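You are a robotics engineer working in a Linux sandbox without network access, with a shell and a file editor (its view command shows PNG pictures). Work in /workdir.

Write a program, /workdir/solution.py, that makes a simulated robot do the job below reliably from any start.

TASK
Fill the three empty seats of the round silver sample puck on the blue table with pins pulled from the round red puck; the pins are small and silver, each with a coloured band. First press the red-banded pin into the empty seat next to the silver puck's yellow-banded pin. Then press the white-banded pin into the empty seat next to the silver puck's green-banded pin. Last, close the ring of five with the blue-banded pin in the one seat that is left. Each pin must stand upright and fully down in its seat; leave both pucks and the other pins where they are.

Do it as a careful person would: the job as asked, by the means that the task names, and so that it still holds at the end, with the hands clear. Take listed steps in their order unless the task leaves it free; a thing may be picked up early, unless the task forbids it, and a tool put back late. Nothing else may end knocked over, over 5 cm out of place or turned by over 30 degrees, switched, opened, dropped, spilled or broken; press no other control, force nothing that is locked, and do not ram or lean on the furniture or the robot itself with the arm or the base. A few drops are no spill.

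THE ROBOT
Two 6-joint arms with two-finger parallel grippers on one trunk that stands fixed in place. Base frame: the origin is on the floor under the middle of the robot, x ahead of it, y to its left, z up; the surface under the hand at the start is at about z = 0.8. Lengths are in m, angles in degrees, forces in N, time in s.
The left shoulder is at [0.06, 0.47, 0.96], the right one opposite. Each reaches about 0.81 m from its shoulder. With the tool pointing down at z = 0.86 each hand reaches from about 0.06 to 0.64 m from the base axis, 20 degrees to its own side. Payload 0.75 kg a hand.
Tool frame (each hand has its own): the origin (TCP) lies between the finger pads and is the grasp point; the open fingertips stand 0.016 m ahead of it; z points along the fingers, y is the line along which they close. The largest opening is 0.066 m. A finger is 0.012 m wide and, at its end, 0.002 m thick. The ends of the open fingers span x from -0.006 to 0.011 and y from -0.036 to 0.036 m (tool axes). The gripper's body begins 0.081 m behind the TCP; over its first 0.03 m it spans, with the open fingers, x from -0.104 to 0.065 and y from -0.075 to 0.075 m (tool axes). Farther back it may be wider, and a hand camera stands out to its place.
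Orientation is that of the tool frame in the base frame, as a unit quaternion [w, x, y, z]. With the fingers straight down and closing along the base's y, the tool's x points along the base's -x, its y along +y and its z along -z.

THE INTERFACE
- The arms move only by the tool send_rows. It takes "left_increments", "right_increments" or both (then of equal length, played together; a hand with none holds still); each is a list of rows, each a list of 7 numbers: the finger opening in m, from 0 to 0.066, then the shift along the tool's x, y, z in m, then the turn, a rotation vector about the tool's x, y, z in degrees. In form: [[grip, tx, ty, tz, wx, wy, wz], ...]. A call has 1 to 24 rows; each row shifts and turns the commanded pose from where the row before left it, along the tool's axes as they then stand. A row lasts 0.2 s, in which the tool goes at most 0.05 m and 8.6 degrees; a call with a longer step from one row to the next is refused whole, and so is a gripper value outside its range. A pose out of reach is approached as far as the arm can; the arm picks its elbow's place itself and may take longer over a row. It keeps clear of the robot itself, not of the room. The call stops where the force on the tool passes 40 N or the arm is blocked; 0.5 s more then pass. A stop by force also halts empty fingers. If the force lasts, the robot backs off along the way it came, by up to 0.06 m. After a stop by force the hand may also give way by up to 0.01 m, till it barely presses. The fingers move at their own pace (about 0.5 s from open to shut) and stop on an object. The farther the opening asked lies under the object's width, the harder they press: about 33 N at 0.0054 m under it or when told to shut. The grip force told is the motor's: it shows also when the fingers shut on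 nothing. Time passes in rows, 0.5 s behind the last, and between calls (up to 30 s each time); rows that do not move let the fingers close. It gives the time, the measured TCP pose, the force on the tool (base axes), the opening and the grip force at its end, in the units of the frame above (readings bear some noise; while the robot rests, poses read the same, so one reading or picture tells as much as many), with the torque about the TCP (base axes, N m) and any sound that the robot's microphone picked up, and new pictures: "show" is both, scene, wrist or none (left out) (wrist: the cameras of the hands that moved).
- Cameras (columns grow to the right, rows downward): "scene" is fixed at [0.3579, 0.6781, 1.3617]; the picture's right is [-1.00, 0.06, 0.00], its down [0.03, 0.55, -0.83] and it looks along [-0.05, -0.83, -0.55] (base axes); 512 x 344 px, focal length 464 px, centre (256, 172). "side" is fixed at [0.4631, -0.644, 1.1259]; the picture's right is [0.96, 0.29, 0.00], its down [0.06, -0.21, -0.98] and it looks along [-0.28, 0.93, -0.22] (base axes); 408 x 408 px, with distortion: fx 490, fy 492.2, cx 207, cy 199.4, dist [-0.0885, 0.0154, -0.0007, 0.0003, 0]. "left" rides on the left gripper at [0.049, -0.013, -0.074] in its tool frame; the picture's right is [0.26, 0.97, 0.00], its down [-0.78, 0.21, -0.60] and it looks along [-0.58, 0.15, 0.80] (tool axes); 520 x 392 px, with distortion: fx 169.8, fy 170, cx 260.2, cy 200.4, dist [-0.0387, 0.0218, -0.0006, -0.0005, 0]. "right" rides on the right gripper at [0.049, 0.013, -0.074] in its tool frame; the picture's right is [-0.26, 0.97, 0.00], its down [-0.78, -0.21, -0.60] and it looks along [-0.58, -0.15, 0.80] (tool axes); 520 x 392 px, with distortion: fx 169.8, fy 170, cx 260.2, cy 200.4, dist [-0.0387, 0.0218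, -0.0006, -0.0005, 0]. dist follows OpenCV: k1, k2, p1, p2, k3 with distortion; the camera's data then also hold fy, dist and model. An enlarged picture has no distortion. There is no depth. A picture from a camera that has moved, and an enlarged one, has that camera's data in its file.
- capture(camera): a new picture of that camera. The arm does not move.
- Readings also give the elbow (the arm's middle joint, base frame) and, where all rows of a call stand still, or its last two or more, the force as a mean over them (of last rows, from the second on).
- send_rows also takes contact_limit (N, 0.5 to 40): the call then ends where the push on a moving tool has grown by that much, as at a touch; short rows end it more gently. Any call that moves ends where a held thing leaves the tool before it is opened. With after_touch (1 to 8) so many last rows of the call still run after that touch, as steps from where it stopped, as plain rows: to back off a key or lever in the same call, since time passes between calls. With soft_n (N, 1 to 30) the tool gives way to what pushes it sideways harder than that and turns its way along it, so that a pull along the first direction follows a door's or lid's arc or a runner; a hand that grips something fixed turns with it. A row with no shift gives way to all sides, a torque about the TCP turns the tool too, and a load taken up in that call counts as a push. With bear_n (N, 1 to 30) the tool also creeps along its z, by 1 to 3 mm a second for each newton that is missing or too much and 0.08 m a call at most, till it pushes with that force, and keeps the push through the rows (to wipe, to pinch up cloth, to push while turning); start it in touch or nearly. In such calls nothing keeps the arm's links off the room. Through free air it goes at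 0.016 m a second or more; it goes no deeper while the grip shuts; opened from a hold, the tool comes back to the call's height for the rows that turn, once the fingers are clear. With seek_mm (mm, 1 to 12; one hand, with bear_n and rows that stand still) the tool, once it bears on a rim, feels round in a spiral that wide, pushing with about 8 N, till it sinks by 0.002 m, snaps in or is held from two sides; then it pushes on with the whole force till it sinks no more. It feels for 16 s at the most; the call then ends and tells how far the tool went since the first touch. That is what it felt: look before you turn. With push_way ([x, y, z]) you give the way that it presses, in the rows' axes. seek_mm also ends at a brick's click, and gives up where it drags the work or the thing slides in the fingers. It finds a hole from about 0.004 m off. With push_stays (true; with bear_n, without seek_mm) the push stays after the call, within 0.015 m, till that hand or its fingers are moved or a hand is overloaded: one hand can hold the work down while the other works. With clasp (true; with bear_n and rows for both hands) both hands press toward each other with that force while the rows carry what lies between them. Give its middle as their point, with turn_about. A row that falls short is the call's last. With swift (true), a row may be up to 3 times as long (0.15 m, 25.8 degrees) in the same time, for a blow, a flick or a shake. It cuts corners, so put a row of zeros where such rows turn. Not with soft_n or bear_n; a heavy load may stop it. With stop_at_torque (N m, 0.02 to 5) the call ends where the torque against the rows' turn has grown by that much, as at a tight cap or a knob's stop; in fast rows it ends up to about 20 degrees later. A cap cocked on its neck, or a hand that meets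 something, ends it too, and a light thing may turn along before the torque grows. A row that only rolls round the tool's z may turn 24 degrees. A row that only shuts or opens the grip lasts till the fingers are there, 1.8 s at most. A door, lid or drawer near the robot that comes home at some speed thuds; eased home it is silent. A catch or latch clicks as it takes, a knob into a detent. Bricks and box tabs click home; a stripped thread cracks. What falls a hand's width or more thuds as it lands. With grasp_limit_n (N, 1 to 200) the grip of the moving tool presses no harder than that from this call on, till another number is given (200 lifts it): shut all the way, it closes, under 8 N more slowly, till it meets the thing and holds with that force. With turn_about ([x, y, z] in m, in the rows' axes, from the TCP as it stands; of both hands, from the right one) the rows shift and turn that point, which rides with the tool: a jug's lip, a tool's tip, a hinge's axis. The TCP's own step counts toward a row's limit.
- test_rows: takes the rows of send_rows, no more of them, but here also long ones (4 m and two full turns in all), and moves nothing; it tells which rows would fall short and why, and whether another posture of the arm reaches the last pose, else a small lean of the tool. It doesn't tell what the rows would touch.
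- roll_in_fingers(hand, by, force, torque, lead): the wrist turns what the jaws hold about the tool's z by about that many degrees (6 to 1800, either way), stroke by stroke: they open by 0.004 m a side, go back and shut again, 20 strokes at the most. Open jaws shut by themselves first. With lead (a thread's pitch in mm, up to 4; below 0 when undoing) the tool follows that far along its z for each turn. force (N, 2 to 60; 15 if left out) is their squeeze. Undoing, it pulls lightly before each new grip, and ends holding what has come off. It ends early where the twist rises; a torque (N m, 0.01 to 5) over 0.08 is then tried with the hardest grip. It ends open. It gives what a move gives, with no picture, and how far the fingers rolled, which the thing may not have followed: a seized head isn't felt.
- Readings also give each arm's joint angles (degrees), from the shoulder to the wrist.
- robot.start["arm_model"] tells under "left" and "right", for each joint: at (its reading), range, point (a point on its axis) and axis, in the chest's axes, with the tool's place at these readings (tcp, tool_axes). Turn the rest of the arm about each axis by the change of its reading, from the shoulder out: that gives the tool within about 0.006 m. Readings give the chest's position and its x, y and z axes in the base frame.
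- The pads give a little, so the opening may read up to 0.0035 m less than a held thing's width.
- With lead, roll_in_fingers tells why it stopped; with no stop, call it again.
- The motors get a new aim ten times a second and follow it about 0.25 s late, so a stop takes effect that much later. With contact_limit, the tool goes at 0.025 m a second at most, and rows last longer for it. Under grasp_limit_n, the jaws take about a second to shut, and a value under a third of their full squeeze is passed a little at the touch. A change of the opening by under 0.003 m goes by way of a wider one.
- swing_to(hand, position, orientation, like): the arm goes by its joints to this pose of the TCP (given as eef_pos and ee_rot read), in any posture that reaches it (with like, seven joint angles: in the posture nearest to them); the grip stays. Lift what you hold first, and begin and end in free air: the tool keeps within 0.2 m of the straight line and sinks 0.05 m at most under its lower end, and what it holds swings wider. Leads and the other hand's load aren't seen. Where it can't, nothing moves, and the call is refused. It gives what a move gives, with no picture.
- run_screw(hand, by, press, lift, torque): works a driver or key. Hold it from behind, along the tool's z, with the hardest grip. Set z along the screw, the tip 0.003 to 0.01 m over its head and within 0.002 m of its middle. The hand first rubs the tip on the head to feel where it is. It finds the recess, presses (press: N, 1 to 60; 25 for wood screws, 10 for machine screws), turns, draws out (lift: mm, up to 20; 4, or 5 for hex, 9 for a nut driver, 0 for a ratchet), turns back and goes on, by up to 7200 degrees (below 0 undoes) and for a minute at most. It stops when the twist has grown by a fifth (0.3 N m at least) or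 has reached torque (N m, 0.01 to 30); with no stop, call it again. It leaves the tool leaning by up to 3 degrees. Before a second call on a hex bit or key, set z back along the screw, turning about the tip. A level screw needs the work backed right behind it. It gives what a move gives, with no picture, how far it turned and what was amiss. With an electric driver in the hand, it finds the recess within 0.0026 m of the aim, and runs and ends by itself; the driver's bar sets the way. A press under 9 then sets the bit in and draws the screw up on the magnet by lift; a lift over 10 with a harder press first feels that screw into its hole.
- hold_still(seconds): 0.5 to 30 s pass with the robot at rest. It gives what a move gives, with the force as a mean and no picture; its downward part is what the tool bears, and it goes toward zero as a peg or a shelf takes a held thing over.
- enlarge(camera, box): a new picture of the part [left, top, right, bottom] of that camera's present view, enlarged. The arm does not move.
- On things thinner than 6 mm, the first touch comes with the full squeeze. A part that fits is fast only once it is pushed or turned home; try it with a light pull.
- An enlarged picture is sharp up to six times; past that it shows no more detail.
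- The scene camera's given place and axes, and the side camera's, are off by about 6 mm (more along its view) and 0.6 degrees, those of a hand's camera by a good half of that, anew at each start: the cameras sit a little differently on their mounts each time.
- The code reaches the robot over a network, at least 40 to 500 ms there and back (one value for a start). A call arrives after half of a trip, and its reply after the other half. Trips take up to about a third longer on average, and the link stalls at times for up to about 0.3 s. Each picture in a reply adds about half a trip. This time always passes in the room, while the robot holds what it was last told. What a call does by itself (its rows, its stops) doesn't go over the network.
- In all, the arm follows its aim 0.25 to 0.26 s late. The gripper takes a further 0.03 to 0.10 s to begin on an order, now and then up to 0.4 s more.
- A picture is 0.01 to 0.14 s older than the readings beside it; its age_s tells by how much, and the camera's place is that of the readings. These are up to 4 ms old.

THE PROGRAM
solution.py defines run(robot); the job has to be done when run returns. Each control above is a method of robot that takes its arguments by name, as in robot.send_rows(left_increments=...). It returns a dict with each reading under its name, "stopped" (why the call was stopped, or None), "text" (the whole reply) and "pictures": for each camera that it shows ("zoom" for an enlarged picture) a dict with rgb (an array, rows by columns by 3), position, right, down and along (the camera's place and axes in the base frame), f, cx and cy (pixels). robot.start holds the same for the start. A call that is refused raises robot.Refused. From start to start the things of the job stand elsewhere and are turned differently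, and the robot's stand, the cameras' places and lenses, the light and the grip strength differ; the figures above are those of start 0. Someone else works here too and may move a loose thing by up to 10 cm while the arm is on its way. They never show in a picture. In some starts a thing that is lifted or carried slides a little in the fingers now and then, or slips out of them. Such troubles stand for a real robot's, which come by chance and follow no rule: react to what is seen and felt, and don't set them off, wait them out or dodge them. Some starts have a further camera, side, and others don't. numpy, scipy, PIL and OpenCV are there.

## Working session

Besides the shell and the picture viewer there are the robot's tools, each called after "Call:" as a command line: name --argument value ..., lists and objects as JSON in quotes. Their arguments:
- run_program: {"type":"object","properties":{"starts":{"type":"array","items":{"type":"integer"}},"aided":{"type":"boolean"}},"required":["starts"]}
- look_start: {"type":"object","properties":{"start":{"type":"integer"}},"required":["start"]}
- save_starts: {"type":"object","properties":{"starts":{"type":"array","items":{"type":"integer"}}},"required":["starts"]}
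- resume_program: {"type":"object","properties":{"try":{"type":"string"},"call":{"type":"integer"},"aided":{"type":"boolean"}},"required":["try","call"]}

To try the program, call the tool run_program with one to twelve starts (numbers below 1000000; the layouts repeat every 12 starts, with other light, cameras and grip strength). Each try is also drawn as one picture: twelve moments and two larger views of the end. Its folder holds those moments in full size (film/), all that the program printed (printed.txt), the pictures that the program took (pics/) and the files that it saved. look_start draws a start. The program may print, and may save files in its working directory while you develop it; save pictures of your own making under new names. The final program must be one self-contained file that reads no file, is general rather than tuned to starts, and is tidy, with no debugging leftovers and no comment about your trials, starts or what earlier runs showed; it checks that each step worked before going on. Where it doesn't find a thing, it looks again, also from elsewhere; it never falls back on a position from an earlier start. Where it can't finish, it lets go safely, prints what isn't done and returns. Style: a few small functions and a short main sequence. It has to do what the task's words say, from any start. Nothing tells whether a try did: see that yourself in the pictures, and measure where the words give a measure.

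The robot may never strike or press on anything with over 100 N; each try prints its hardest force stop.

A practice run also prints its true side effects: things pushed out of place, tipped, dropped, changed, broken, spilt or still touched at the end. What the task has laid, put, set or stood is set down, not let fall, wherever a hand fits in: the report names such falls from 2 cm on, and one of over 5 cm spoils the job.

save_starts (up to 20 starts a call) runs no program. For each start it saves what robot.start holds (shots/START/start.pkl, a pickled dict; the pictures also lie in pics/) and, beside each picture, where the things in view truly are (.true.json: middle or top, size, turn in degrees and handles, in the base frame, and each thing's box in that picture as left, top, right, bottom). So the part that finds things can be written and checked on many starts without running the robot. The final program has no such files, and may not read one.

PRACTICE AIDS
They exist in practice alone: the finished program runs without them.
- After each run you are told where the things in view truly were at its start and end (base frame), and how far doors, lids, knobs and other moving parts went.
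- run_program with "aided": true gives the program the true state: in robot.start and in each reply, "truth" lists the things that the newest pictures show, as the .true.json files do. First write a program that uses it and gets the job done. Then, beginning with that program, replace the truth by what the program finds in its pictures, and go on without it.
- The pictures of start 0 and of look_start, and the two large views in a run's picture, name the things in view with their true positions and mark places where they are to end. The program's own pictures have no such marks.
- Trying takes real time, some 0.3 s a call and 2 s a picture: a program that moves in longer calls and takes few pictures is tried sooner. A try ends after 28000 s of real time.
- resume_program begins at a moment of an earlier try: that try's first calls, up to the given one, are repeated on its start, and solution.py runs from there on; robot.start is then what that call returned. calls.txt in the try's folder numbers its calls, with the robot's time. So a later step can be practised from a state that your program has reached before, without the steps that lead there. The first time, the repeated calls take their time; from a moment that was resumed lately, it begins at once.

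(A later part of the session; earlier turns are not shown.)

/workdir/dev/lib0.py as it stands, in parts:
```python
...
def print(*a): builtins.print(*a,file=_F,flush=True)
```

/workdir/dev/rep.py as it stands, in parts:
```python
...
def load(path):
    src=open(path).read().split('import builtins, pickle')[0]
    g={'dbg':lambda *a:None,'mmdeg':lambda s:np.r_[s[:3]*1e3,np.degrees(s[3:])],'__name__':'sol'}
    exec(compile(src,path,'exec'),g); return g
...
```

```bash
cd /workdir && cat src/f_hand.py src/g_plan.py src/h_job.py dev/hook.py dev/build.py
```

```text
# ---------------------------------------------------------------- the hand and its camera

OPEN = 0.016
RING_HEIGHT = 3
HOVER = 48


class Lost(Exception):
    """A puck or the held pin is not where it was; a new look is needed."""


class Hand(Arm):
    def __init__(self, robot, name):
        super().__init__(robot, name)
        self.lens = View(robot.start["pictures"][name])
        self.mount = np.linalg.inv(self.pose) @ self.lens.pose
        self.tips = shifted(2.5, 0, 16)
        self.tips_seen = False
        self.pin = self.pinch(20)
        self.holding = False

    def pinch(self, tilt):
        """Where, in tool axes, a pin's foot stands when the fingers' lower corners have it at this tilt."""
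        ahead = 0.55 / np.tan(np.radians(max(tilt, 5.5)))
        return self.tips @ shifted(6, 0, 0.4) @ np.linalg.inv(leaning(tilt)) @ shifted(ahead, 0, -RING_HEIGHT)

    def zoom(self, points, margin):
        self.lens.pose = self.pose @ self.mount
        uv, full = self.lens.project(points), self.lens.size
        low, high = uv.min(0), uv.max(0)
        size = full * np.clip(((high - low) / full).max() * margin, 1 / 6, 1)
        corner = np.clip((low + high - size) / 2, 0, full - size)
        box = np.r_[np.ceil(corner), np.floor(corner + size)].astype(int).tolist()
        view = View(self.robot.enlarge(camera=self.name, box=box)["pictures"]["zoom"])
        view.pose = self.lens.pose
        return view

    def hidden(self, view):
        """A mask of what the fingers and the held pin cover."""
        y = self.gap / MM / 2
        finger = np.array([[s * (5.5 + slope * d), y - 0.7 + out * (3.3 + 0.5 * d), -d]
                           for s in (1, -1) for d in (-0.5, 45) for out, slope in ((0, 0.35), (1, 0.2))]) * MM
        solids = [carry(self.pose @ self.tips, finger * [1, s, 1]) for s in (1, -1)]
        if self.holding:
            solids.append(carry(self.pose @ self.pin, circles([(6.4, 0), (5.6, 7)])[:, :3]))
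        mask = np.zeros(view.rgb.shape[:2], np.float32)
        for points in solids:
            cv2.fillConvexPoly(mask, cv2.convexHull(view.project(points).astype(np.int32)), 1)
        return mask

    def see_tips(self):
        """Measure where the fingers' ends lie for this camera."""
        self.set_grip(0.05)
        edges, tips = finger_edges(self.gap), self.pose @ self.tips
        view = self.zoom(carry(tips, edges[:, :3]), 1.3)
        tips, quality = fit(view, tips, lambda _: edges, spread(3, 0.3), 6000, (1.6, 1.3, 1, 0.8, 0.6, 0.45, 0.3, 0.2))
        dbg('  tips %.2f' % quality, mmdeg(between(self.tips, np.linalg.inv(self.pose) @ tips)))
        if quality > 0.6:
            self.tips, self.tips_seen = np.linalg.inv(self.pose) @ tips, True
        self.set_grip(OPEN)

    def see_pin(self, view=None):
        """Measure how the held pin sits in the fingers. Before a busy background a change has to be plain."""
        margin, before = 0.05 if view else 0, self.pose @ self.pin
        view = view or self.zoom(carry(before, 8 * MM * UP)[None], 1)
        pin, quality = refine(view, before, pin_edges(view, before), before, spread(0.15, 1))
        rough = search(view, before, pin_edges(view, before), spread(1.5, 4), 2400, (0.8, 0.6, 0.4, 0.25, 0.18))
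        slid, better = refine(view, rough, pin_edges(view, rough), before, spread(1, 3))
        if better > quality + margin:
            pin, quality = slid, better
        dbg('    pin q %.2f' % quality, mmdeg(between(np.eye(4), np.linalg.inv(self.pose @ self.pin) @ pin))[:5], 'corner at', carry(np.linalg.inv(pin) @ self.pose @ self.tips, np.array([6, 0, 0.4]) * MM) / MM, 'gap', self.gap)
        if self.gap < 0.006 or quality < 0.33:
            raise Lost("the pin is not where it was in the fingers")
        self.pin = np.linalg.inv(self.pose) @ pin

    def track(self, puck, far=False):
        points = carry(puck.pose, np.vstack([RIM[:, :3], SEATS + 19 * MM * UP]))
        close = self.holding and not far
        if close:
            points = np.vstack([points, carry(self.pose @ self.pin, np.outer([0, 20 * MM], UP))])
        view = self.zoom(points, 1.15 if far else 1.08)
        if self.holding:
            self.see_pin(view if close else None)
        if not far and puck.fit(view, spread(1.5, 0.8), self.hidden(view)):
            return view
        if not puck.fit(view, spread(4, 2.5), self.hidden(view), count=6000, blurs=(1.6, 1.3, 1, 0.8, 0.6, 0.45, 0.3, 0.2)):
            raise Lost(f"the {puck.name} puck is not where it was")
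        return view

    def offset(self, seat):
        """Where the pin's foot is, or will be, from this seat, in mm."""
        return (np.linalg.inv(seat) @ self.pose @ self.pin)[:3, 3] / MM

    def shift_pin(self, seat, to):
        self.nudge(self.pin[:3, 3], seat[:3, :3] @ (to - self.offset(seat)) * MM)

    def bring_pin(self, pose, pace=0.02):
        self.move(pose @ np.linalg.inv(self.pin), pace)


# ---------------------------------------------------------------- choosing how to hold the hand

TILTS = np.arange(15, 46, 3)
SWINGS = np.arange(-60, 61, 10)


def strain(hand, spot, needles, pin):
    """For each heading, how awkward it is to bring the pin's foot onto this spot."""
    out = bearing(spot[:3, 3] - hand.shoulder)
    goals = spot @ turned(out + SWINGS - bearing(spot[:3, 0])) @ np.linalg.inv(pin)
    q = hand.inverse(goals, np.tile(np.radians([-out, 35, 80, 0, 50, 0]), (len(goals), 1)))
    short = np.linalg.norm(between(hand.forward(q)[0], goals), axis=1) > MM
    room = np.array([finger_clearance(carry(np.linalg.inv(goal @ hand.tips), needles), OPEN).min(initial=9)
                     for goal in goals])
    elbow, wrist = np.degrees(q[:, 2]), np.degrees(q[:, 4])
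    cost = (np.maximum(3.5 - room, 0) ** 2 + (np.maximum(55 - elbow, 0) / 6) ** 2
            + (np.maximum(30 - wrist, 0) / 8) ** 2 + (SWINGS / 30) ** 2 + 1000 * short)
    best = cost.argmin()
    strain.last = room[best], elbow[best], wrist[best], SWINGS[best]  # dbg(
    return cost[best], out + SWINGS[best]


def best_tilt(hand, *visits):
    """The tilt that suits all these spots, each given with the needles around it."""
    costs = [sum(strain(hand, *visit, hand.pinch(tilt))[0] for visit in visits) + ((tilt - 24) / 15) ** 2
             for tilt in TILTS]
    return TILTS[np.argmin(costs)], min(costs)


# ---------------------------------------------------------------- the steps of the job

def spot(robot, puck, cameras):
    """Find the puck's rough place in the first of these cameras that shows it."""
    for name in cameras:
        if name in robot.start["pictures"] and puck.spot(View(robot.capture(camera=name)["pictures"][name])):
            dbg('  spot', puck.name, name, puck.pose[:3, 3] * 1e3)
            return True
    return False


def hover(hand, puck):
    """Bring the fingers well over the puck, coming in from above."""
    above = puck.pose @ shifted(z=HOVER)
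    if not hand.holding:
        hand.pin = hand.pinch(best_tilt(hand, (above, np.zeros((0, 3))))[0])
    cost, heading = strain(hand, above, np.zeros((0, 3)), hand.pin)
    if cost >= 1000:
        raise Trouble(f"the {puck.name} puck is out of reach")
    goal = above @ turned(heading - bearing(above[:3, 0]))
    now = (hand.pose @ hand.pin)[:3, 3]
    if now[2] > goal[2, 3] + 0.08:
        hand.bring_pin(goal @ shifted(x=-60, z=70), 0.03)
    elif now[2] < goal[2, 3] - 0.01:
        hand.nudge(hand.pin[:3, 3], (goal[2, 3] - now[2]) * UP)
    hand.bring_pin(goal, 0.015)


def survey(hand, puck):
    """Look at the puck from close by. Where it is not found, draw back and look for it again."""
    for cameras in (["scene", "side", hand.name], [hand.name, "side", "scene"], ["side", "scene", hand.name], None):
        hover(hand, puck)
        if not hand.tips_seen:
            hand.see_tips()
        view = hand.zoom(carry(puck.pose, RIM[:, :3]), 1.7)
        before = puck.pose
        if puck.find(view, hand.hidden(view)) and hand.tips_seen:
            puck.read_pins(hand.track(puck, far=True))
            dbg('  survey', puck.name, puck.bands, puck.pose[:3, 3] * 1e3, 'lean %.1f' % lean(puck.pose))
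            return
        puck.pose = before
        if cameras:
            hand.bring_pin(hand.pose @ hand.pin @ shifted(x=-90, z=70))
            spot(hand.robot, puck, cameras)
    raise Trouble(f"the {puck.name} puck is not found")


def approach(hand, puck, k, height):
    """Bring the pin's foot, upright, to this height over seat k, turned so that the fingers miss the other pins."""
    cost, heading = strain(hand, puck.seat(k), puck.needles(k), hand.pin)
    dbg('  approach', puck.name, k, 'cost %.1f' % cost, 'clr %.1f el %.0f w %.0f sw %d' % strain.last)
    if cost >= 1000:
        raise Trouble(f"a seat of the {puck.name} puck is out of reach")
    for level in (height + 12, height, height, height):
        hand.bring_pin(puck.seat(k, heading) @ shifted(z=level), 0.008)
        hand.track(puck, far=True)
        off = np.linalg.inv(puck.seat(k, heading)) @ hand.pose @ hand.pin
        dbg('  coarse', mmdeg(between(np.eye(4), off)))
        if level == height and lean(off) < 1.2 and np.linalg.norm(off[:2, 3]) < 4 * MM:
            break
    return heading


def settle(hand, puck, place, aim_height, tolerance, is_down):
    """Lower the pin's foot onto a place that is given in the puck's axes.

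    The foot is lined up in the air, then dips on the shoulder's arc, which is to cross the place's
    axis at aim_height. Where that ends badly it rises again, so that the puck is not dragged.
    """
    dipped = False
    for _ in range(30):
        spot = puck.pose @ place
        at = hand.offset(spot)
        arc = spot[:3, :3].T @ hand.rates(hand.q, hand.pin[:3, 3])[:3, 1]
        miss = np.linalg.norm(at - aim_height * UP - arc / arc[2] * (at[2] - aim_height))
        dbg('  settle at', at, 'miss %.2f' % miss, 'dipped' if dipped else '')
        if is_down(at):
            return
        dipped = miss < tolerance and at[2] < 8.5 and not (dipped and at[2] < aim_height + 1)
        if dipped:
            hand.dip(hand.pin[:3, 3], (at[2] + 2) * MM)
        else:
            height = 10 if at[2] > 14 else aim_height + 3.5
            hand.shift_pin(spot, aim_height * UP + arc / arc[2] * (height - aim_height))
        hand.track(puck)
    raise Lost("the hand does not settle")


def pick(hand, puck, k, tilt):
    hand.pin = hand.pinch(tilt)
    heading = approach(hand, puck, k, 22)
    place = np.linalg.inv(puck.pose) @ puck.seat(k, heading)
    place[:2, 3] = puck.pins[k][:2, 3]
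    settle(hand, puck, place, 0, 1.0, lambda at: abs(at[0]) < 1.3 and abs(at[1]) < 1.7 and at[2] < 0.7)
    hand.set_grip(0.0)
    hand.holding = True
    hand.pin = np.linalg.inv(hand.pose) @ puck.pose @ place
    hand.see_pin()
    puck.bands[k] = None
    hand.shift_pin(puck.pose @ place, UP * 26)
    hand.see_pin()


def insert(hand, puck, k):
    heading = approach(hand, puck, k, 24)
    place = np.linalg.inv(puck.pose) @ puck.seat(k, heading)
    settle(hand, puck, place, 2.2, 0.7, lambda at: at[2] < 1.6)
    hand.dip(hand.pin[:3, 3], 10 * MM)
    hand.track(puck)
    dbg('  pressed', hand.offset(puck.pose @ place))
    hand.relax()
    hand.set_grip(OPEN)
    hand.holding = False
    hand.shift_pin(puck.pose @ place, UP * 26)


def rise(hand):
    """After a surprise: get clear of the pins, and see whether a pin is still held."""
    if hand.holding:
        try:
            hand.see_pin()
        except Lost:
            hand.holding = False
    if not hand.holding:
        hand.set_grip(OPEN)
    height = (hand.pose @ hand.pin)[2, 3] - PUCK_TOP
    if height < 0.03:
        hand.nudge(hand.pin[:3, 3], (0.04 - height) * UP)


def target(silver, colour):
    bands = silver.bands
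    if "yellow" not in bands or "green" not in bands:
        raise Trouble("the silver puck's yellow and green pins are not seen")
    yellow, green = bands.index("yellow"), bands.index("green")
    return (yellow + (yellow - green) * {"red": 1, "blue": 2, "white": 3}[colour]) % 5


def run(robot):
    hands = [Hand(robot, name) for name in ("left", "right")]
    red, silver = Puck("red"), Puck("silver")
    for puck in (red, silver):
        spot(robot, puck, ["scene", "side"])
    hand = min(hands, key=lambda h: max(np.linalg.norm(p.pose[:2, 3] - h.shoulder[:2]) for p in (red, silver)))
    next(h for h in hands if h is not hand).park()
    survey(hand, silver)
    for colour in ("red", "white", "blue"):
        for _ in range(4):
            try:
                if not hand.holding:
                    survey(hand, red)
                    if colour not in red.bands:
                        robot.capture(camera=hand.name); robot.capture(camera="scene")
                        raise Trouble(f"the {colour} pin is gone")
                    k, goal = red.bands.index(colour), target(silver, colour)
                    tilt, cost = best_tilt(hand, (red.seat(k), red.needles(k)), (silver.seat(goal), silver.needles(goal)))
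                    dbg('==', colour, hand.name, 'tilt', tilt, 'cost %.1f' % cost)
                    pick(hand, red, k, tilt)
                survey(hand, silver)
                insert(hand, silver, target(silver, colour))
            except Lost as why:
                dbg('Lost', why); print('Lost', colour, why)
                rise(hand)
            if not hand.holding:
                survey(hand, silver)
                if silver.bands[target(silver, colour)] == colour:
                    break
    hand.bring_pin(hand.pose @ hand.pin @ shifted(x=-90, z=70))


import builtins, pickle, time, traceback
np.set_printoptions(precision=2, suppress=True, linewidth=220)
_F = open('out.txt', 'w'); LOG = []
def dbg(*a): builtins.print('%3d' % (len(LOG) - 1), *a, file=_F, flush=True)
def mmdeg(s): return np.r_[s[:3] * 1e3, np.degrees(s[3:])]
class Spy:
    def __init__(s, robot): s._r = robot; s.start = robot.start; s.Refused = robot.Refused; LOG.append(('start', {}, robot.start))
    def __getattr__(s, n):
        def f(**kw):
            r = getattr(s._r, n)(**kw); LOG.append((n, kw, r))
            if r.get('stopped') or 'sound' in r['text'] or 'heard' in r['text']: dbg('   !!', n, r.get('stopped'), [l for l in r['text'].split('\n') if not l.startswith(('left_', 'right_', 'chest', 'truth'))])
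            return r
        return f
_run = run
def run(robot):
    try: _run(Spy(robot))
    except Exception: dbg(traceback.format_exc()); print('EXC', traceback.format_exc().splitlines()[-1])
    finally: pickle.dump(LOG, open('log.pkl', 'wb'))
import sys,glob
src=''.join(open(f).read() for f in sorted(glob.glob('/workdir/src/*.py')))
if sys.argv[1]=='final': src=''.join(l for l in src.splitlines(True) if 'dbg(' not in l)
else: src+=open('/workdir/dev/hook.py').read()
compile(src,'solution.py','exec'); open(sys.argv[2] if len(sys.argv)>2 else '/workdir/solution.py','w').write(src); print(src.count('\n'),'lines')
```

```bash
cd /workdir && cat dev/show.sh; for s in 21 30; do echo == $s; grep -E "settle|==|Lost|pressed|survey" runs/016_start$s/out.txt | cut -c1-120 | head -60; done; ls runs/016_start21
```

```text
#!/bin/bash
# show.sh run [pattern]
grep -E "${2:-==|settle at|pressed|survey|!!|approach|Trouble|Lost|spot|tips}" runs/$1/out.txt | cut -c1-${3:-130}
== 21
 10   survey silver [None, None, None, 'green', 'yellow'] [ 430.04 -181.8   820.47] lean 0.9
 13   survey red ['blue', 'green', 'yellow', 'white', 'red'] [ 382.56 -278.77  821.25] lean 0.8
 13 == red right tilt 15 cost 0.4
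 17   settle at [ 0.94 -0.23 21.67] miss 5.86 
 19   settle at [ 3.16 -0.95  9.95] miss 0.80 
 21   settle at [ 1.34 -0.09  4.17] miss 0.14 
 23   settle at [ 0.24 -0.08 -0.15] miss 0.30 dipped
 32   survey silver [None, None, None, 'green', 'yellow'] [ 431.4  -183.91  821.15] lean 1.6
 38   settle at [-0.81 -0.62 24.87] miss 6.21 
 40   settle at [ 1.12 -1.07  9.46] miss 1.28 
 42   settle at [ 2.68 -0.03  6.67] miss 1.45 
 44   settle at [ 0.38 -0.05  5.46] miss 0.54 
 46   settle at [-0.04  0.03  0.64] miss 0.41 dipped
 48   pressed [0.87 0.   0.44]
 55   survey silver ['red', None, None, 'green', 'yellow'] [ 429.75 -179.33  820.92] lean 1.0
 58   survey red ['blue', 'green', 'yellow', 'white', None] [ 381.85 -278.71  820.74] lean 0.7
 58 == white right tilt 15 cost 0.4
 62   settle at [ 0.56 -0.97 22.55] miss 6.57 
 64   settle at [ 3.43 -0.27  9.99] miss 0.12 
 66   settle at [ 1.27 -0.87  2.18] miss 0.96 
 68   settle at [ 0.69 -0.8  -0.23] miss 1.12 dipped
 77   survey silver ['red', None, None, 'green', 'yellow'] [ 429.98 -181.62  821.3 ] lean 1.7
 83   settle at [ 1.03 -1.2  24.58] miss 4.28 
 85   settle at [ 1.52 -1.51  9.47] miss 1.37 
 87   settle at [0.84 0.04 5.7 ] miss 0.17 
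 89   settle at [ 1.32 -0.42  4.17] miss 0.86 dipped
 91   settle at [ 1.12 -0.06  5.59] miss 0.20 
 93   settle at [-0.17 -0.23  2.95] miss 0.44 dipped
 95   settle at [ 1.08 -0.47  5.99] miss 0.37 
 97   settle at [ 0.12 -0.08  2.99] miss 0.11 dipped
 99   settle at [ 0.78 -0.15  6.05] miss 0.27 
101   settle at [-0.26 -0.09  2.87] miss 0.45 dipped
103   settle at [ 1.29 -0.28  5.55] miss 0.43 
105   settle at [-0.22 -0.31  2.86] miss 0.50 dipped
107   settle at [1.28 0.32 6.02] miss 0.48 
109   settle at [-0.02 -0.14  2.86] miss 0.24 dipped
111   settle at [ 0.38 -0.86  6.51] miss 1.09 
113   settle at [ 1.58 -0.47  6.88] miss 0.47 
115   settle at [-0.12 -0.29  2.47] miss 0.35 dipped
117   settle at [ 1.16 -0.62  4.96] miss 0.69 
119   settle at [-0.02 -0.03  2.55] miss 0.11 dipped
121   settle at [ 0.44 -0.49  6.87] miss 0.90 
123   settle at [1.46 0.27 6.63] miss 0.46 
125   settle at [0.18 0.04 2.76] miss 0.06 dipped
127   settle at [0.04 0.11 4.45] miss 0.60 
129   settle at [-0.36 -0.02  2.67] miss 0.49 dipped
131   settle at [1.21 0.06 4.69] miss 0.55 
133   settle at [ 0.51 -0.14  3.55] miss 0.19 dipped
135   settle at [ 0.19 -0.06  2.77] miss 0.06 dipped
137   settle at [1.05 0.03 6.75] miss 0.20 
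139   settle at [-0.08 -0.17  2.77] miss 0.28 dipped
141   settle at [ 1.27 -0.44  6.33] miss 0.40 
143 Lost the hand does not settle
149   survey silver ['red', None, None, 'white', 'yellow'] [ 433.29 -182.01  822.47] lean 2.7
== 30
 10   survey silver [None, 'green', 'yellow', None, None] [427.95 -14.62 822.01] lean 1.0
 13   survey red ['blue', 'green', 'yellow', 'white', 'red'] [ 382.94 -186.98  823.09] lean 1.0
 13 == red right tilt 18 cost 0.2
 17   settle at [ 0.52 -0.57 22.13] miss 5.93 
 19   settle at [ 2.15 -0.04  9.95] miss 1.02 
 21   settle at [ 2.26 -0.03  4.11] miss 0.91 
 23   settle at [ 1.16  0.04 -0.23] miss 1.24 dipped
 32   survey silver [None, 'green', 'yellow', None, None] [428.5  -14.53 821.92] lean 1.4
 38   settle at [ 0.49 -0.86 24.24] miss 4.28 
 40   settle at [ 1.94 -0.06 10.96] miss 0.12 
 42   settle at [1.31 0.06 8.08] miss 0.15 
 44   settle at [0.88 0.05 4.  ] miss 0.44 dipped
 46   settle at [ 1.72 -0.41  3.94] miss 1.35 dipped
 48   settle at [0.92 0.55 4.72] miss 0.65 
 50   settle at [1.49 0.34 3.9 ] miss 1.13 dipped
 52   settle at [ 0.53 -0.74  7.  ] miss 0.93 
 54   settle at [1.44 0.08 4.18] miss 0.96 
 56   settle at [ 0.5  -0.07  4.81] miss 0.14 
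 58   settle at [ 1.1  -0.32  3.86] miss 0.76 dipped
 60   settle at [1.49 0.16 4.05] miss 1.05 
 62   settle at [ 1.28 -0.08  5.91] miss 0.39 
 64   settle at [ 0.99 -0.16  3.81] miss 0.61 dipped
 66   settle at [ 1.25 -0.25  3.82] miss 0.88 dipped
 68   settle at [ 1.2  -0.17  4.23] miss 0.73 
 70   settle at [-0.72 -0.09  5.3 ] miss 1.47 
 72   settle at [ 1.05 -0.25  6.5 ] miss 0.21 
 74   settle at [ 1.28 -0.43  3.83] miss 0.97 dipped
 76   settle at [1.52 0.04 3.83] miss 1.13 
 78   settle at [ 1.13 -0.36  7.51] miss 0.33 
 80   settle at [ 0.25 -0.17  1.99] miss 0.35 dipped
 82   settle at [ 0.98 -0.31  4.75] miss 0.46 
 84   settle at [ 0.64 -0.37  2.45] miss 0.68 dipped
 86   settle at [ 0.7  -0.46  5.83] miss 0.46 
 88   settle at [ 0.32 -0.57  2.34] miss 0.64 dipped
 90   settle at [1.29 0.39 6.96] miss 0.48 
 92   settle at [ 0.71 -0.01  2.36] miss 0.67 dipped
 94   settle at [1.15 0.14 5.79] miss 0.34 
 96   settle at [ 0.68 -0.13  2.47] miss 0.62 dipped
 98 Lost the hand does not settle
    survey(hand, silver)
  File "solution.py", line 649, in survey
calls.txt
film
film.png
log.pkl
out.txt
pics
printed.txt
solution.py
```

```bash
cd /workdir && cat dev/rp2.py dev/rp.py dev/bias.py dev/lp.py; cat dev/ed.py
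```

```text
import sys; sys.path.insert(0,'/workdir/dev'); from rp import *
R=[]
for p in sorted(glob.glob('/workdir/data/reads_*.pkl'))[int(sys.argv[1])::2]:
    for d in pickle.load(open(p,'rb')):
        v=View(d['pic']); v.pose=d['cam']; pk=Puck(d['name']); pk.pose=d['pose']; tb=truth_bands(d)
        if d['name']=='red' and d['i']>70: continue
        for k in range(5):
            pose,q=pk.seated_pin(v,k); rel=np.linalg.inv(pk.pose)@pose
            R.append((p[20:-4],d['i'],tb[k],q,lean(rel),flange_height(rel)))
pickle.dump(R,open(f'/tmp/rp2_{sys.argv[1]}.pkl','wb'))
import sys,glob,pickle,numpy as np,time
sys.path.insert(0,'/workdir/dev'); from rep import loadsrc
np.set_printoptions(precision=2,suppress=True,linewidth=200)
g=loadsrc(); globals().update({k:v for k,v in g.items() if k[0]!='_'})
def truth_bands(d):
    T=d['truth']; P=[t for t in T if t['name']==d['name']+' sample puck'][0]; out=[None]*5; off=[None]*5
    pose=d['pose'].copy(); yaw=bearing(pose[:3,0]); yaw=P['yaw']+72*round((yaw-P['yaw'])/72); pose=frame(position=P['centre'])@turned(yaw)
    for t in T:
        if t['name'].endswith('sample pin') and abs(t['centre'][2]-.831)<.002:
            for k in range(5):
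                if np.linalg.norm((carry(pose,SEATS[k])-t['centre'])[:2])<.004: out[k]=t['name'].split()[0]
    return out
if __name__=='__main__':
    F=[];E=[];bad=0;n=0;M=[];t0=time.time()
    orig=g['likeness']
    for p in sorted(glob.glob('/workdir/data/reads_*.pkl')):
        for d in pickle.load(open(p,'rb')):
            v=View(d['pic']); v.pose=d['cam']; pk=Puck(d['name']); pk.pose=d['pose']; lines=[]
            g['dbg']=lambda *a:lines.append(a); pk.read_pins(v); tb=truth_bands(d); n+=1
            for k,a in enumerate([a for a in lines if 'seat' in a[0]]):
                q=float(a[3][2:]); (F if tb[k] else E).append((q,tb[k],p[20:-4],d['i']))
                if tb[k]: l=orig(a[4]); j=BANDS.index(tb[k]); M.append((round(l[j]-np.delete(l,j).max(),2),tb[k],p[20:-4],d['i']))
            if pk.bands!=tb: bad+=1; print(p[20:-4],d['i'],pk.bands,tb)
    print(n,bad,'%.2f s each'%((time.time()-t0)/n)); print(sorted(F)[:8]); print(sorted(E,key=lambda x:x[0])[-5:]); print(sorted(M)[:8])
import pickle,sys,re,numpy as np,glob
from scipy.spatial.transform import Rotation as R
np.set_printoptions(precision=1,suppress=True,floatmode='fixed',sign=' ')
V=lambda s:np.array(s.split(),float)
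rows=[]
for run in sys.argv[1:]:
    L=pickle.load(open(f'/workdir/runs/{run}/log.pkl','rb')); cur=None; jobs=[]
    for l in open(f'/workdir/runs/{run}/out.txt'):
        m=re.search(r'== (\w+) (\w+) tilt (\d+)',l)
        if m: cur=dict(col=m[1],arm=m[2],tilt=int(m[3]),pre=None,c=[],b=[],ins=False); jobs.append(cur)
        if not cur: continue
        if 'approach silver' in l: cur['ins']=True
        m=re.search(r'corner at \[(.*?)\]',l)
        if m: cur['c'].append(V(m[1]))
        m=re.search(r'(?:settle at|pressed|coarse) \[(.*?)\]',l)
        if m:
            at=V(m[1])[:3]; i=int(l[:4])
            if not cur['c']: cur['pre']=at+[-0.55/np.tan(np.radians(cur['tilt'])),0,3]
            elif cur['ins'] and at[2]<14:
                r=L[i][2]; T=r['truth']; pin=[t for t in T if t['name']==cur['col']+' sample pin']
                P=[t for t in T if t['name']=='silver sample puck']; S=[np.array(t['top']) for t in T if t['name'].startswith('seat')]
                if not pin or not P or len(S)<3 or pin[0]['tilt']>4: continue
                pin=pin[0]; P=P[0]; c=np.array(pin['centre']); seats=[np.array([np.cos(a),np.sin(a),0])*0.021 for a in np.radians(P['yaw']+72*np.arange(5))]
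                ctr=np.mean([s-min(seats,key=lambda o:np.linalg.norm((s-P['centre']-o)[:2])) for s in S]+[np.r_[P['centre'][:2],.822]],0)
                d=min(((c-ctr-o)*1e3 for o in seats),key=np.linalg.norm); d[2]=(c[2]+sum(pin['foot_top_z']))/3*1e3-831
                w,x,y,z=L[i-1][2][cur['arm']+'_ee_rot']; ty=R.from_quat([x,y,z,w]).as_matrix()[:,1]; h=np.arctan2(-ty[0],ty[1])
                cur['b'].append((R.from_euler('z',-h).apply(d)-at,cur['c'][-1]))
    for j in jobs:
        if len(j['b'])<2: continue
        b=np.mean([x[0] for x in j['b']],0); c=np.mean([x[1] for x in j['b']],0); a=np.radians(23+j['tilt']); ray=np.array([np.sin(a),0,-np.cos(a)]); per=np.array([np.cos(a),0,np.sin(a)])
        true=c-b; first=j['c'][0]; pre=j['pre']
        rows.append((b@ray,(pre-true)@ray,(first-c)@per,(pre-first)@per,b@per,b[1]))
        print(run[4:].ljust(8),j['col'][:3],j['tilt'],len(j['b']),'pre',pre[::2],'first',first[::2],'true',true[::2],'| bias ray %5.1f | from pre ray %5.1f | slide perp %5.1f | grasp perp %5.1f'%rows[-1][:4])
r=np.array(rows); print(r.mean(0).round(2).tolist(),r.std(0).round(2).tolist()); pickle.dump(r,open('/tmp/bias.pkl','wb'))
import pickle,sys
sys.path.insert(0,'/workdir/dev'); from mont import mont
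import cv2,numpy as np
L=pickle.load(open(f'/workdir/runs/{sys.argv[1]}/log.pkl','rb')); ims=[]
for i in map(int,sys.argv[4:]):
    while not L[i][2].get("pictures"): i-=1
    im=np.ascontiguousarray(list(L[i][2]['pictures'].values())[0]['rgb']).copy(); cv2.putText(im,str(i),(5,22),0,0.7,(255,255,0),2); ims.append(im)
mont(ims,'/tmp/m.png',int(sys.argv[2]),float(sys.argv[3]))
def sub(f,a,b):
    s=open('/workdir/src/'+f).read(); assert s.count(a)==1,(f,a,s.count(a)); open('/workdir/src/'+f,'w').write(s.replace(a,b))
def cut(f,a,b,new):
    s=open('/workdir/src/'+f).read(); i=s.index(a); j=s.index(b,i) if b else len(s); open('/workdir/src/'+f,'w').write(s[:i]+new+s[j:])
```

```bash
cd /workdir && python3 - <<'E'
import pickle,numpy as np
L=pickle.load(open('runs/016_start30/log.pkl','rb'))
for i in (44,46,50,58,76,80,84,88,92,96):
    T=L[i][2]['truth']; p=[t for t in T if t['name']=='red sample pin'][0]
    print(i,p['centre'],p['tilt'],p.get('foot_top_z'))
E
grep -E "pin q" runs/016_start30/out.txt | cut -c1-150 | head -40
```

```text
44 [0.416, -0.027, 0.834] 1 [0.825, 0.844]
46 [0.417, -0.026, 0.834] 0 [0.825, 0.843]
50 [0.416, -0.026, 0.834] 0 [0.825, 0.843]
58 [0.416, -0.027, 0.834] 0 [0.825, 0.843]
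76 [0.417, -0.026, 0.834] 1 [0.825, 0.843]
80 [0.416, -0.028, 0.832] 16 [0.821, 0.843]
84 [0.416, -0.028, 0.832] 16 [0.821, 0.843]
88 [0.416, -0.028, 0.832] 15 [0.821, 0.843]
92 [0.416, -0.027, 0.832] 15 [0.821, 0.843]
96 [0.416, -0.027, 0.832] 17 [0.821, 0.843]
 25     pin q 0.54 [-0.05 -0.34  0.95 -0.37 -0.7 ] corner at [-0.08 -0.02  2.01] gap 0.0094
 27     pin q 0.59 [-0.01  0.   -0.   -0.22  0.05] corner at [-0.07 -0.03  2.01] gap 0.0094
 32     pin q 0.57 [ 0.06  0.02 -0.07  0.52 -0.49] corner at [-0.12 -0.04  2.08] gap 0.0094
 35     pin q 0.58 [ 0.03  0.01 -0.03 -0.04 -0.07] corner at [-0.14 -0.05  2.11] gap 0.0094
 38     pin q 0.57 [-0.1   0.01  0.1   0.17  0.13] corner at [-0.05 -0.06  2.01] gap 0.0094
 40     pin q 0.63 [-0.   -0.01 -0.01 -0.15 -0.04] corner at [-0.04 -0.05  2.02] gap 0.0094
 42     pin q 0.62 [ 0.01 -0.01 -0.   -0.17 -0.03] corner at [-0.06 -0.05  2.02] gap 0.0094
 44     pin q 0.64 [ 0.02 -0.02  0.   -0.15 -0.29] corner at [-0.07 -0.04  2.02] gap 0.0094
 46     pin q 0.61 [ 0.05 -0.01  0.02 -0.08 -0.65] corner at [-0.1  -0.03  2.01] gap 0.0094
 48     pin q 0.63 [ 0.03  0.02  0.    0.09 -0.31] corner at [-0.11 -0.05  2.  ] gap 0.0094
 50     pin q 0.63 [ 0.04 -0.01  0.02  0.   -0.35] corner at [-0.14 -0.04  1.99] gap 0.0094
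 52     pin q 0.61 [ 0.03 -0.    0.    0.08 -0.28] corner at [-0.16 -0.04  1.98] gap 0.0094
 54     pin q 0.61 [ 0.02  0.    0.   -0.04 -0.04] corner at [-0.17 -0.04  1.98] gap 0.0094
 56     pin q 0.64 [ 0.01  0.   -0.01 -0.11 -0.08] corner at [-0.18 -0.05  1.99] gap 0.0094
 58     pin q 0.63 [ 0.01 -0.01 -0.    0.04 -0.13] corner at [-0.19 -0.04  1.99] gap 0.0094
 60     pin q 0.61 [ 0.01  0.01 -0.   -0.08 -0.04] corner at [-0.2  -0.05  1.99] gap 0.0094
 62     pin q 0.63 [ 0.   -0.   -0.    0.12 -0.11] corner at [-0.19 -0.05  2.  ] gap 0.0094
 64     pin q 0.64 [ 0.01 -0.    0.   -0.01 -0.02] corner at [-0.21 -0.04  2.  ] gap 0.0094
 66     pin q 0.62 [ 0.01 -0.    0.   -0.09 -0.02] corner at [-0.22 -0.04  2.  ] gap 0.0094
 68     pin q 0.64 [-0.   -0.01 -0.01  0.09 -0.09] corner at [-0.21 -0.03  2.01] gap 0.0094
 70     pin q 0.62 [ 0.01  0.02 -0.   -0.02 -0.05] corner at [-0.22 -0.05  2.01] gap 0.0094
 72     pin q 0.60 [ 0.01  0.    0.   -0.03 -0.  ] corner at [-0.23 -0.06  2.01] gap 0.0094
 74     pin q 0.63 [ 0.   -0.01 -0.01 -0.01 -0.04] corner at [-0.23 -0.05  2.01] gap 0.0094
 76     pin q 0.62 [ 0.01 -0.01  0.    0.04 -0.09] corner at [-0.24 -0.04  2.01] gap 0.0094
 78     pin q 0.62 [-0.    0.01 -0.    0.16 -0.07] corner at [-0.24 -0.04  2.02] gap 0.0094
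 80     pin q 0.46 [ 0.51 -0.01  0.29  0.17 -7.83] corner at [-0.51 -0.02  1.82] gap 0.0094
 82     pin q 0.59 [ 0.65 -0.04  0.25 -1.08 -6.63] corner at [-0.97 -0.01  1.69] gap 0.0094
 84     pin q 0.56 [ 0.   -0.02  0.01 -0.22 -0.38] corner at [-0.96  0.01  1.68] gap 0.0094
 86     pin q 0.60 [ 0.01 -0.    0.01 -0.09 -0.12] corner at [-0.97  0.01  1.67] gap 0.0094
 88     pin q 0.58 [-0.01 -0.01  0.01  0.    0.16] corner at [-0.97  0.02  1.65] gap 0.0094
 90     pin q 0.58 [ 0.01 -0.01  0.02  0.07  0.06] corner at [-0.98  0.02  1.63] gap 0.0094
 92     pin q 0.56 [-0.    0.01  0.01 -0.02 -0.  ] corner at [-0.97  0.02  1.62] gap 0.0094
 94     pin q 0.58 [-0.01 -0.01  0.01  0.02  0.05] corner at [-0.96  0.03  1.62] gap 0.0094
 96     pin q 0.54 [ 0.06  0.01  0.03  0.29 -1.  ] corner at [-0.99  0.03  1.61] gap 0.0094
 98     pin q 0.59 [ 0.06  0.02  0.03  0.06 -0.53] corner at [-1.04  0.02  1.59] gap 0.0094
 99     pin q 0.53 [-0.06  0.05  0.37  0.22 -0.47] corner at [-0.97 -0.03  1.23] gap 0.0094
```

```bash
cd /workdir && cut -c1-230 runs/016_start31/out.txt | head -60; grep -l '!!' runs/01[456]*/out.txt | while read f; do echo $f $(grep -c '!!' $f); done; tail -40 dev/x2.py
```

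```text
  1   spot red scene [ 619. -145.  822.]
  2   spot silver scene [541.  86. 822.]
  3       dq [-40.25 -52.4   47.82   0.     3.82 -40.25] miss [-1.06 -0.17  0.82  0.8  -0.81 -0.76] sag [ 0.   -0.65  0.    0.   -0.15  0.  ] [0.15 1.15 0.4  0.15 0.21 0.14] 0.22
  4       dq [ -1.38  28.5   -8.18   0.08 -65.97 -50.42] miss [-0.   -0.14 -0.11  0.02  0.13  0.06] sag [ 0.   -0.65  0.    0.   -0.15  0.  ] [0.15 1.15 0.4  0.15 0.21 0.14] 0.67
  5       dq [  0.    21.46 -26.67  -0.02   5.33  -0.06] miss [-0.05  0.47 -1.57 -0.11  0.96  0.03] sag [ 0.   -0.59  0.04 -0.01 -0.2  -0.02] [0.15 1.2  0.39 0.15 0.22 0.14] 0.73
  7   tips 0.89 [ 6.56 -3.07 -5.2   0.05 -0.03 -0.09]
  9     fit silver q 0.63 [-0.3  -0.03 -0.02 -0.   -0.65 -0.5 ]
 10     fit silver q 0.62 [-0.25 -0.34 -1.02 -0.03  0.05 -0.06]
 10     seat 0 green q 0.56 [ 39.42 100.06  56.93] [-0.14 -0.18 -0.   -0.07  0.01]
 10     seat 1 yellow q 0.57 [162.07 131.25  32.38] [ 0.05  0.09  0.02  0.69 -0.07]
 10     seat 2 None q 0.25 [129.38 128.31 129.06] [-1.97 -1.05 -0.12  0.41 -1.61]
 10     seat 3 None q 0.21 [147.11 146.11 147.44] [-2.12 -2.57 -0.13  1.45 -1.45]
 10     seat 4 None q 0.23 [100.91 101.66 104.72] [-1.77  0.61 -0.05 -1.02 -0.62]
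 10   survey silver ['green', 'yellow', None, None, None] [530.04  83.49 822.17] lean 7.2
 11       dq [-18.65 -13.45  20.25  -0.22   7.97   0.41] miss [-0.05  0.14 -0.1   0.53  0.07 -0.3 ] sag [ 0.02 -0.78  0.32  0.03 -0.48 -0.03] [0.15 1.04 0.34 0.15 0.17 0.14] 0.65
 12     fit red q 0.54 [ 0.6   0.53  0.33 -0.66  1.27 -0.65]
 13     fit red q 0.57 [ 0.12 -0.31 -0.93 -0.04  0.09 -0.07]
 13     seat 0 blue q 0.61 [ 36.95  52.52 107.08] [ 0.11 -0.11  0.03 -0.06 -0.17]
 13     seat 1 green q 0.61 [43.45 97.88 56.67] [ 0.09  0.03  0.02  0.17 -0.17]
 13     seat 2 yellow q 0.60 [169.52 138.86  45.26] [ 0.13  0.19  0.04  0.07 -0.06]
 13     seat 3 white q 0.60 [210.07 206.8  203.65] [ 0.23  0.21  0.03  0.06 -0.13]
 13     seat 4 red q 0.57 [147.88  47.23  41.11] [ 0.21 -0.06  0.04 -0.18 -0.14]
 13   survey red ['blue', 'green', 'yellow', 'white', 'red'] [ 611.4  -152.09  824.79] lean 6.5
 13 == red right tilt 45 cost 6.8
 13   approach red 4 cost 1.2 clr 9.0 el 80 w 26 sw 30
 14       dq [ -7.73  -9.1   25.54  46.24 -20.3  -73.35] miss [ 0.05 -0.12  0.15  0.35 -0.05 -0.15] sag [ 0.04 -0.84  0.36 -0.18 -0.51  0.09] [0.15 1.09 0.33 0.17 0.16 0.13] 0.62
 15     fit red q 0.58 [-3.26 -5.33 -8.74 -1.75  0.34 -1.39]
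 15   coarse [ 5.47 -0.97 42.99  0.75 -1.98 -0.06]
 16       dq [ 0.06  1.44  0.84 -1.27 -1.53 -0.17] miss [-0.01 -0.29  0.36  0.18 -0.22  0.06] sag [ 0.02 -0.79  0.3  -0.32 -0.49  0.15] [0.15 1.05 0.32 0.16 0.16 0.13] 0.62
 17     fit red q 0.61 [-2.2   1.88  0.3  -0.03  0.19  0.44]
 17   coarse [-1.36 -2.7  22.52 -0.07 -0.16 -0.31]
 17   settle at [-1.41 -2.49 22.52] miss 5.23 
 18       dq [ 0.    1.6   0.    3.38 -1.48 -3.27] miss [ 0.02 -0.11  0.08 -0.36 -0.27  0.51] sag [ 0.03 -0.67  0.16 -0.39 -0.4   0.12] [0.15 1.14 0.29 0.16 0.15 0.13] 0.62
 19     fit red q 0.59 [-1.61  1.01 -0.24 -0.08  0.11  0.03]
 19   settle at [ 0.87 -5.16 10.47] miss 2.66 
 20       dq [ 0.    0.71  0.    0.93  0.68 -2.22] miss [-0.02  0.02  0.05  0.24  0.06 -0.32] sag [ 0.02 -0.65  0.14 -0.3  -0.33 -0.  ] [0.15 1.17 0.29 0.17 0.13 0.14] 0.62
 21     fit red q 0.60 [-0.37  0.21 -0.19 -0.02  0.21  0.03]
 21   settle at [ 0.36 -0.95  3.32] miss 0.19 
 22       dq [0.   0.49 0.   0.   0.   0.  ] miss [ 0.04 -0.1  -0.05  0.22 -0.02  0.11] sag [ 0.03 -0.65  0.13 -0.36 -0.35  0.08] [0.15 1.16 0.29 0.17 0.13 0.13] 0.62
 23     fit red q 0.61 [-0.42  0.56  0.07  0.11  0.11 -0.01]
 23   settle at [ 0.17 -0.23 -0.35] miss 0.39 dipped
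 25     pin q 0.52 [-0.08 -0.67  0.25  0.28  0.45] corner at [-0.3  -0.05  2.89] gap 0.0096
 26       dq [ 0.   -2.78  0.   -2.16  2.35  2.13] miss [ 0.04  0.13 -0.1   0.16  0.13 -0.43] sag [ 0.03 -0.65  0.13 -0.36 -0.35  0.08] [0.15 1.16 0.29 0.17 0.13 0.13] 0.62
 27     pin q 0.61 [ 0.03 -0.08 -0.01 -0.43  0.24] corner at [-0.33  0.    2.9 ] gap 0.0096
 28       dq [ 0.   -2.86  0.   -2.48  1.18  3.77] miss [-0.01 -0.08 -0.03  0.2  -0.09  0.04] sag [ 0.02 -0.68  0.15 -0.4  -0.38  0.18] [0.15 1.19 0.29 0.17 0.12 0.14] 0.62
 29       dq [ 29.29  19.65 -35.3  -57.36   0.94  79.2 ] miss [-0.13 -0.25  0.27  0.16 -0.17 -0.6 ] sag [ 0.02 -0.66  0.16 -0.45 -0.36  0.17] [0.15 1.17 0.29 0.18 0.13 0.14] 0.72
 30     fit silver q 0.58 [-0.08  0.09 -0.1  -0.45 -0.15 -0.88]
 32     pin q 0.57 [-0.01 -0.01 -0.12  0.1   0.29] corner at [-0.34  0.02  3.02] gap 0.0096
 32     fit silver q 0.58 [-0.39 -0.7  -1.87 -0.15  0.03 -0.  ]
 32     seat 0 green q 0.60 [31.23 99.5  53.93] [ 0.06 -0.05  0.02  0.01 -0.81]
 32     seat 1 yellow q 0.64 [167.66 134.85  29.3 ] [ 0.01  0.05  0.03  0.69 -0.53]
 32     seat 2 None q 0.22 [117.31 117.6  119.1 ] [ 0.2  -2.32 -0.12  1.97 -0.24]
 32     seat 3 None q 0.16 [111.03 113.25 118.48] [ 1.04 -3.67 -0.07  2.27  0.14]
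 32     seat 4 None q 0.20 [83.26 86.17 93.45] [-2.8   0.   -0.18  0.83 -3.18]
 32   survey silver ['green', 'yellow', None, None, None] [526.79  86.27 824.78] lean 6.8
 32   approach silver 2 cost 2.8 clr 9.0 el 45 w 26 sw 0
 33       dq [ 2.04  1.86 -1.3  -0.69 -0.13  1.45] miss [ 0.01  0.29 -0.44 -0.53  0.36  0.34] sag [ 0.07 -0.56  0.05 -0.51 -0.29  0.41] [0.16 1.25 0.31 0.18 0.14 0.17] 0.73
 35     pin q 0.56 [-0.21  0.    0.07  0.06  0.18] corner at [-0.14  0.02  2.95] gap 0.0096
 35     fit silver q 0.58 [-0.27  3.02  4.38  0.43  0.02  0.  ]
 35   coarse [-2.21 -2.39 30.41 -0.51  0.67 -0.15]
runs/015_start19/out.txt 1
runs/015_start2/out.txt 1
runs/015_start8/out.txt 1
runs/016_start31/out.txt 4

def run(robot):
    robot.start["arm_model"] = {'left': {'at': [53.66, 25.41, 0.0, 64.32, 0.0, 91.06, 53.57], 'range': [[-175.0, 175.0], [-104.0, 70.0], [0.0, 0.0], [2.0, 178.0], [-175.0, 175.0], [-105.0, 126.0], [-175.0, 175.0]], 'point': [[0.06, 0.47, -0.0481], [0.06, 0.47, 0.0], [0.06, 0.47, 0.0], [0.1682, 0.323, 0.2454], [0.2867, 0.1619, 0.2464], [0.3459, 0.0813, 0.2468], [0.3451, 0.0825, 0.1421]], 'axis': [[0.0, 0.0, -1.0], [0.8055, 0.5926, 0.0], [0.0, 0.0, 0.0], [0.8055, 0.5926, 0.0], [-0.5926, 0.8055, -0.0047], [0.8055, 0.5926, 0.0001], [0.0082, -0.0112, 0.9999]], 'slides': [False, False, False, False, False, False, False], 'tcp': [0.3444, 0.0836, 0.0471], 'tool_axes': [[-1.0, 0.0007, 0.0074], [0.0008, 0.9999, 0.0112], [-0.0074, 0.0112, -0.9999]]}, 'right': {'at': [50.51, 9.95, 0.0, 70.49, -0.08, 100.25, 50.37], 'range': [[-175.0, 175.0], [-104.0, 70.0], [0.0, 0.0], [2.0, 178.0], [-175.0, 175.0], [-105.0, 126.0], [-175.0, 175.0]], 'point': [[0.06, -0.47, -0.048], [0.06, -0.47, 0.0], [0.06, -0.47, 0.0], [0.1303, -0.3847, 0.2852], [0.2557, -0.2325, 0.3184], [0.3184,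 -0.1564, 0.335], [0.3177, -0.1575, 0.2303]], 'axis': [[0.0, 0.0, 1.0], [-0.7717, 0.6359, 0.0], [0.0, 0.0, 0.0], [-0.7717, 0.6359, 0.0], [0.6271, 0.761, 0.166], [-0.7716, 0.6361, -0.0015], [-0.0065, -0.0102, -0.9999]], 'slides': [False, False, False, False, False, False, False], 'tcp': [0.3172, -0.1585, 0.1353], 'tool_axes': [[-1.0, -0.0014, 0.0058], [-0.0014, 0.9999, -0.0102], [-0.0058, -0.0102, -0.9999]]}}
    a = Arm(robot, "right")
    def go(dq, name):
        dq = np.radians(dq); q0 = a.q.copy(); path = np.linspace(a.q, a.q + dq, 5)
        load = np.radians(0.16 * np.eye(6)[1]); mid = path + a.sag - 3.5 * load
        aims = mid + np.sign(dq) * (a.friction + 1.2 * load)
        rows = []
        for pose in a.forward(np.vstack([aims, aims[-1], aims[-1]]))[0]:
            step = np.linalg.inv(a.aim) @ pose
            rows.append([0.0, *step[:3, 3].tolist(), *Rot.from_matrix(step[:3, :3]).as_rotvec(True).tolist()]); a.aim = pose
        r = robot.send_rows(right_increments=rows, show="none"); a.read(r)
        if r["stopped"]: a.aim = a.pose
        dbg(name, np.degrees(a.q - q0), "el %.0f" % np.degrees(a.q[2]), r["right_force"], "%.0f" % np.linalg.norm(r["right_force"]), bool(r["stopped"]))
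        a.grip = 0.0; a.relax()
    a.grip = 0.0
    a.aim = a.forward(a.q + a.sag - 3.5 * np.radians(0.16 * np.eye(6)[1]))[0]
    go([0, -4, 0, 0, 0, 0], "sh up")
    for k in range(3):
        go([0, 0, 2, 0, 0, 0], "el+")
        go([0, 0, 0, 0, -2, 0], "wr-")
        go([0, 0, 2, 0, -2, 0], "el+ wr-")
        go([0, -2, 0, 0, 2, 0], "sh- wr+")
        go([0, -1, 2, 0, -1, 0], "all in")
        go([0, 1, -2, 0, 1, 0], "all out")
        go([0, -1, 2, 0, 0, 0], "sh- el+")
```

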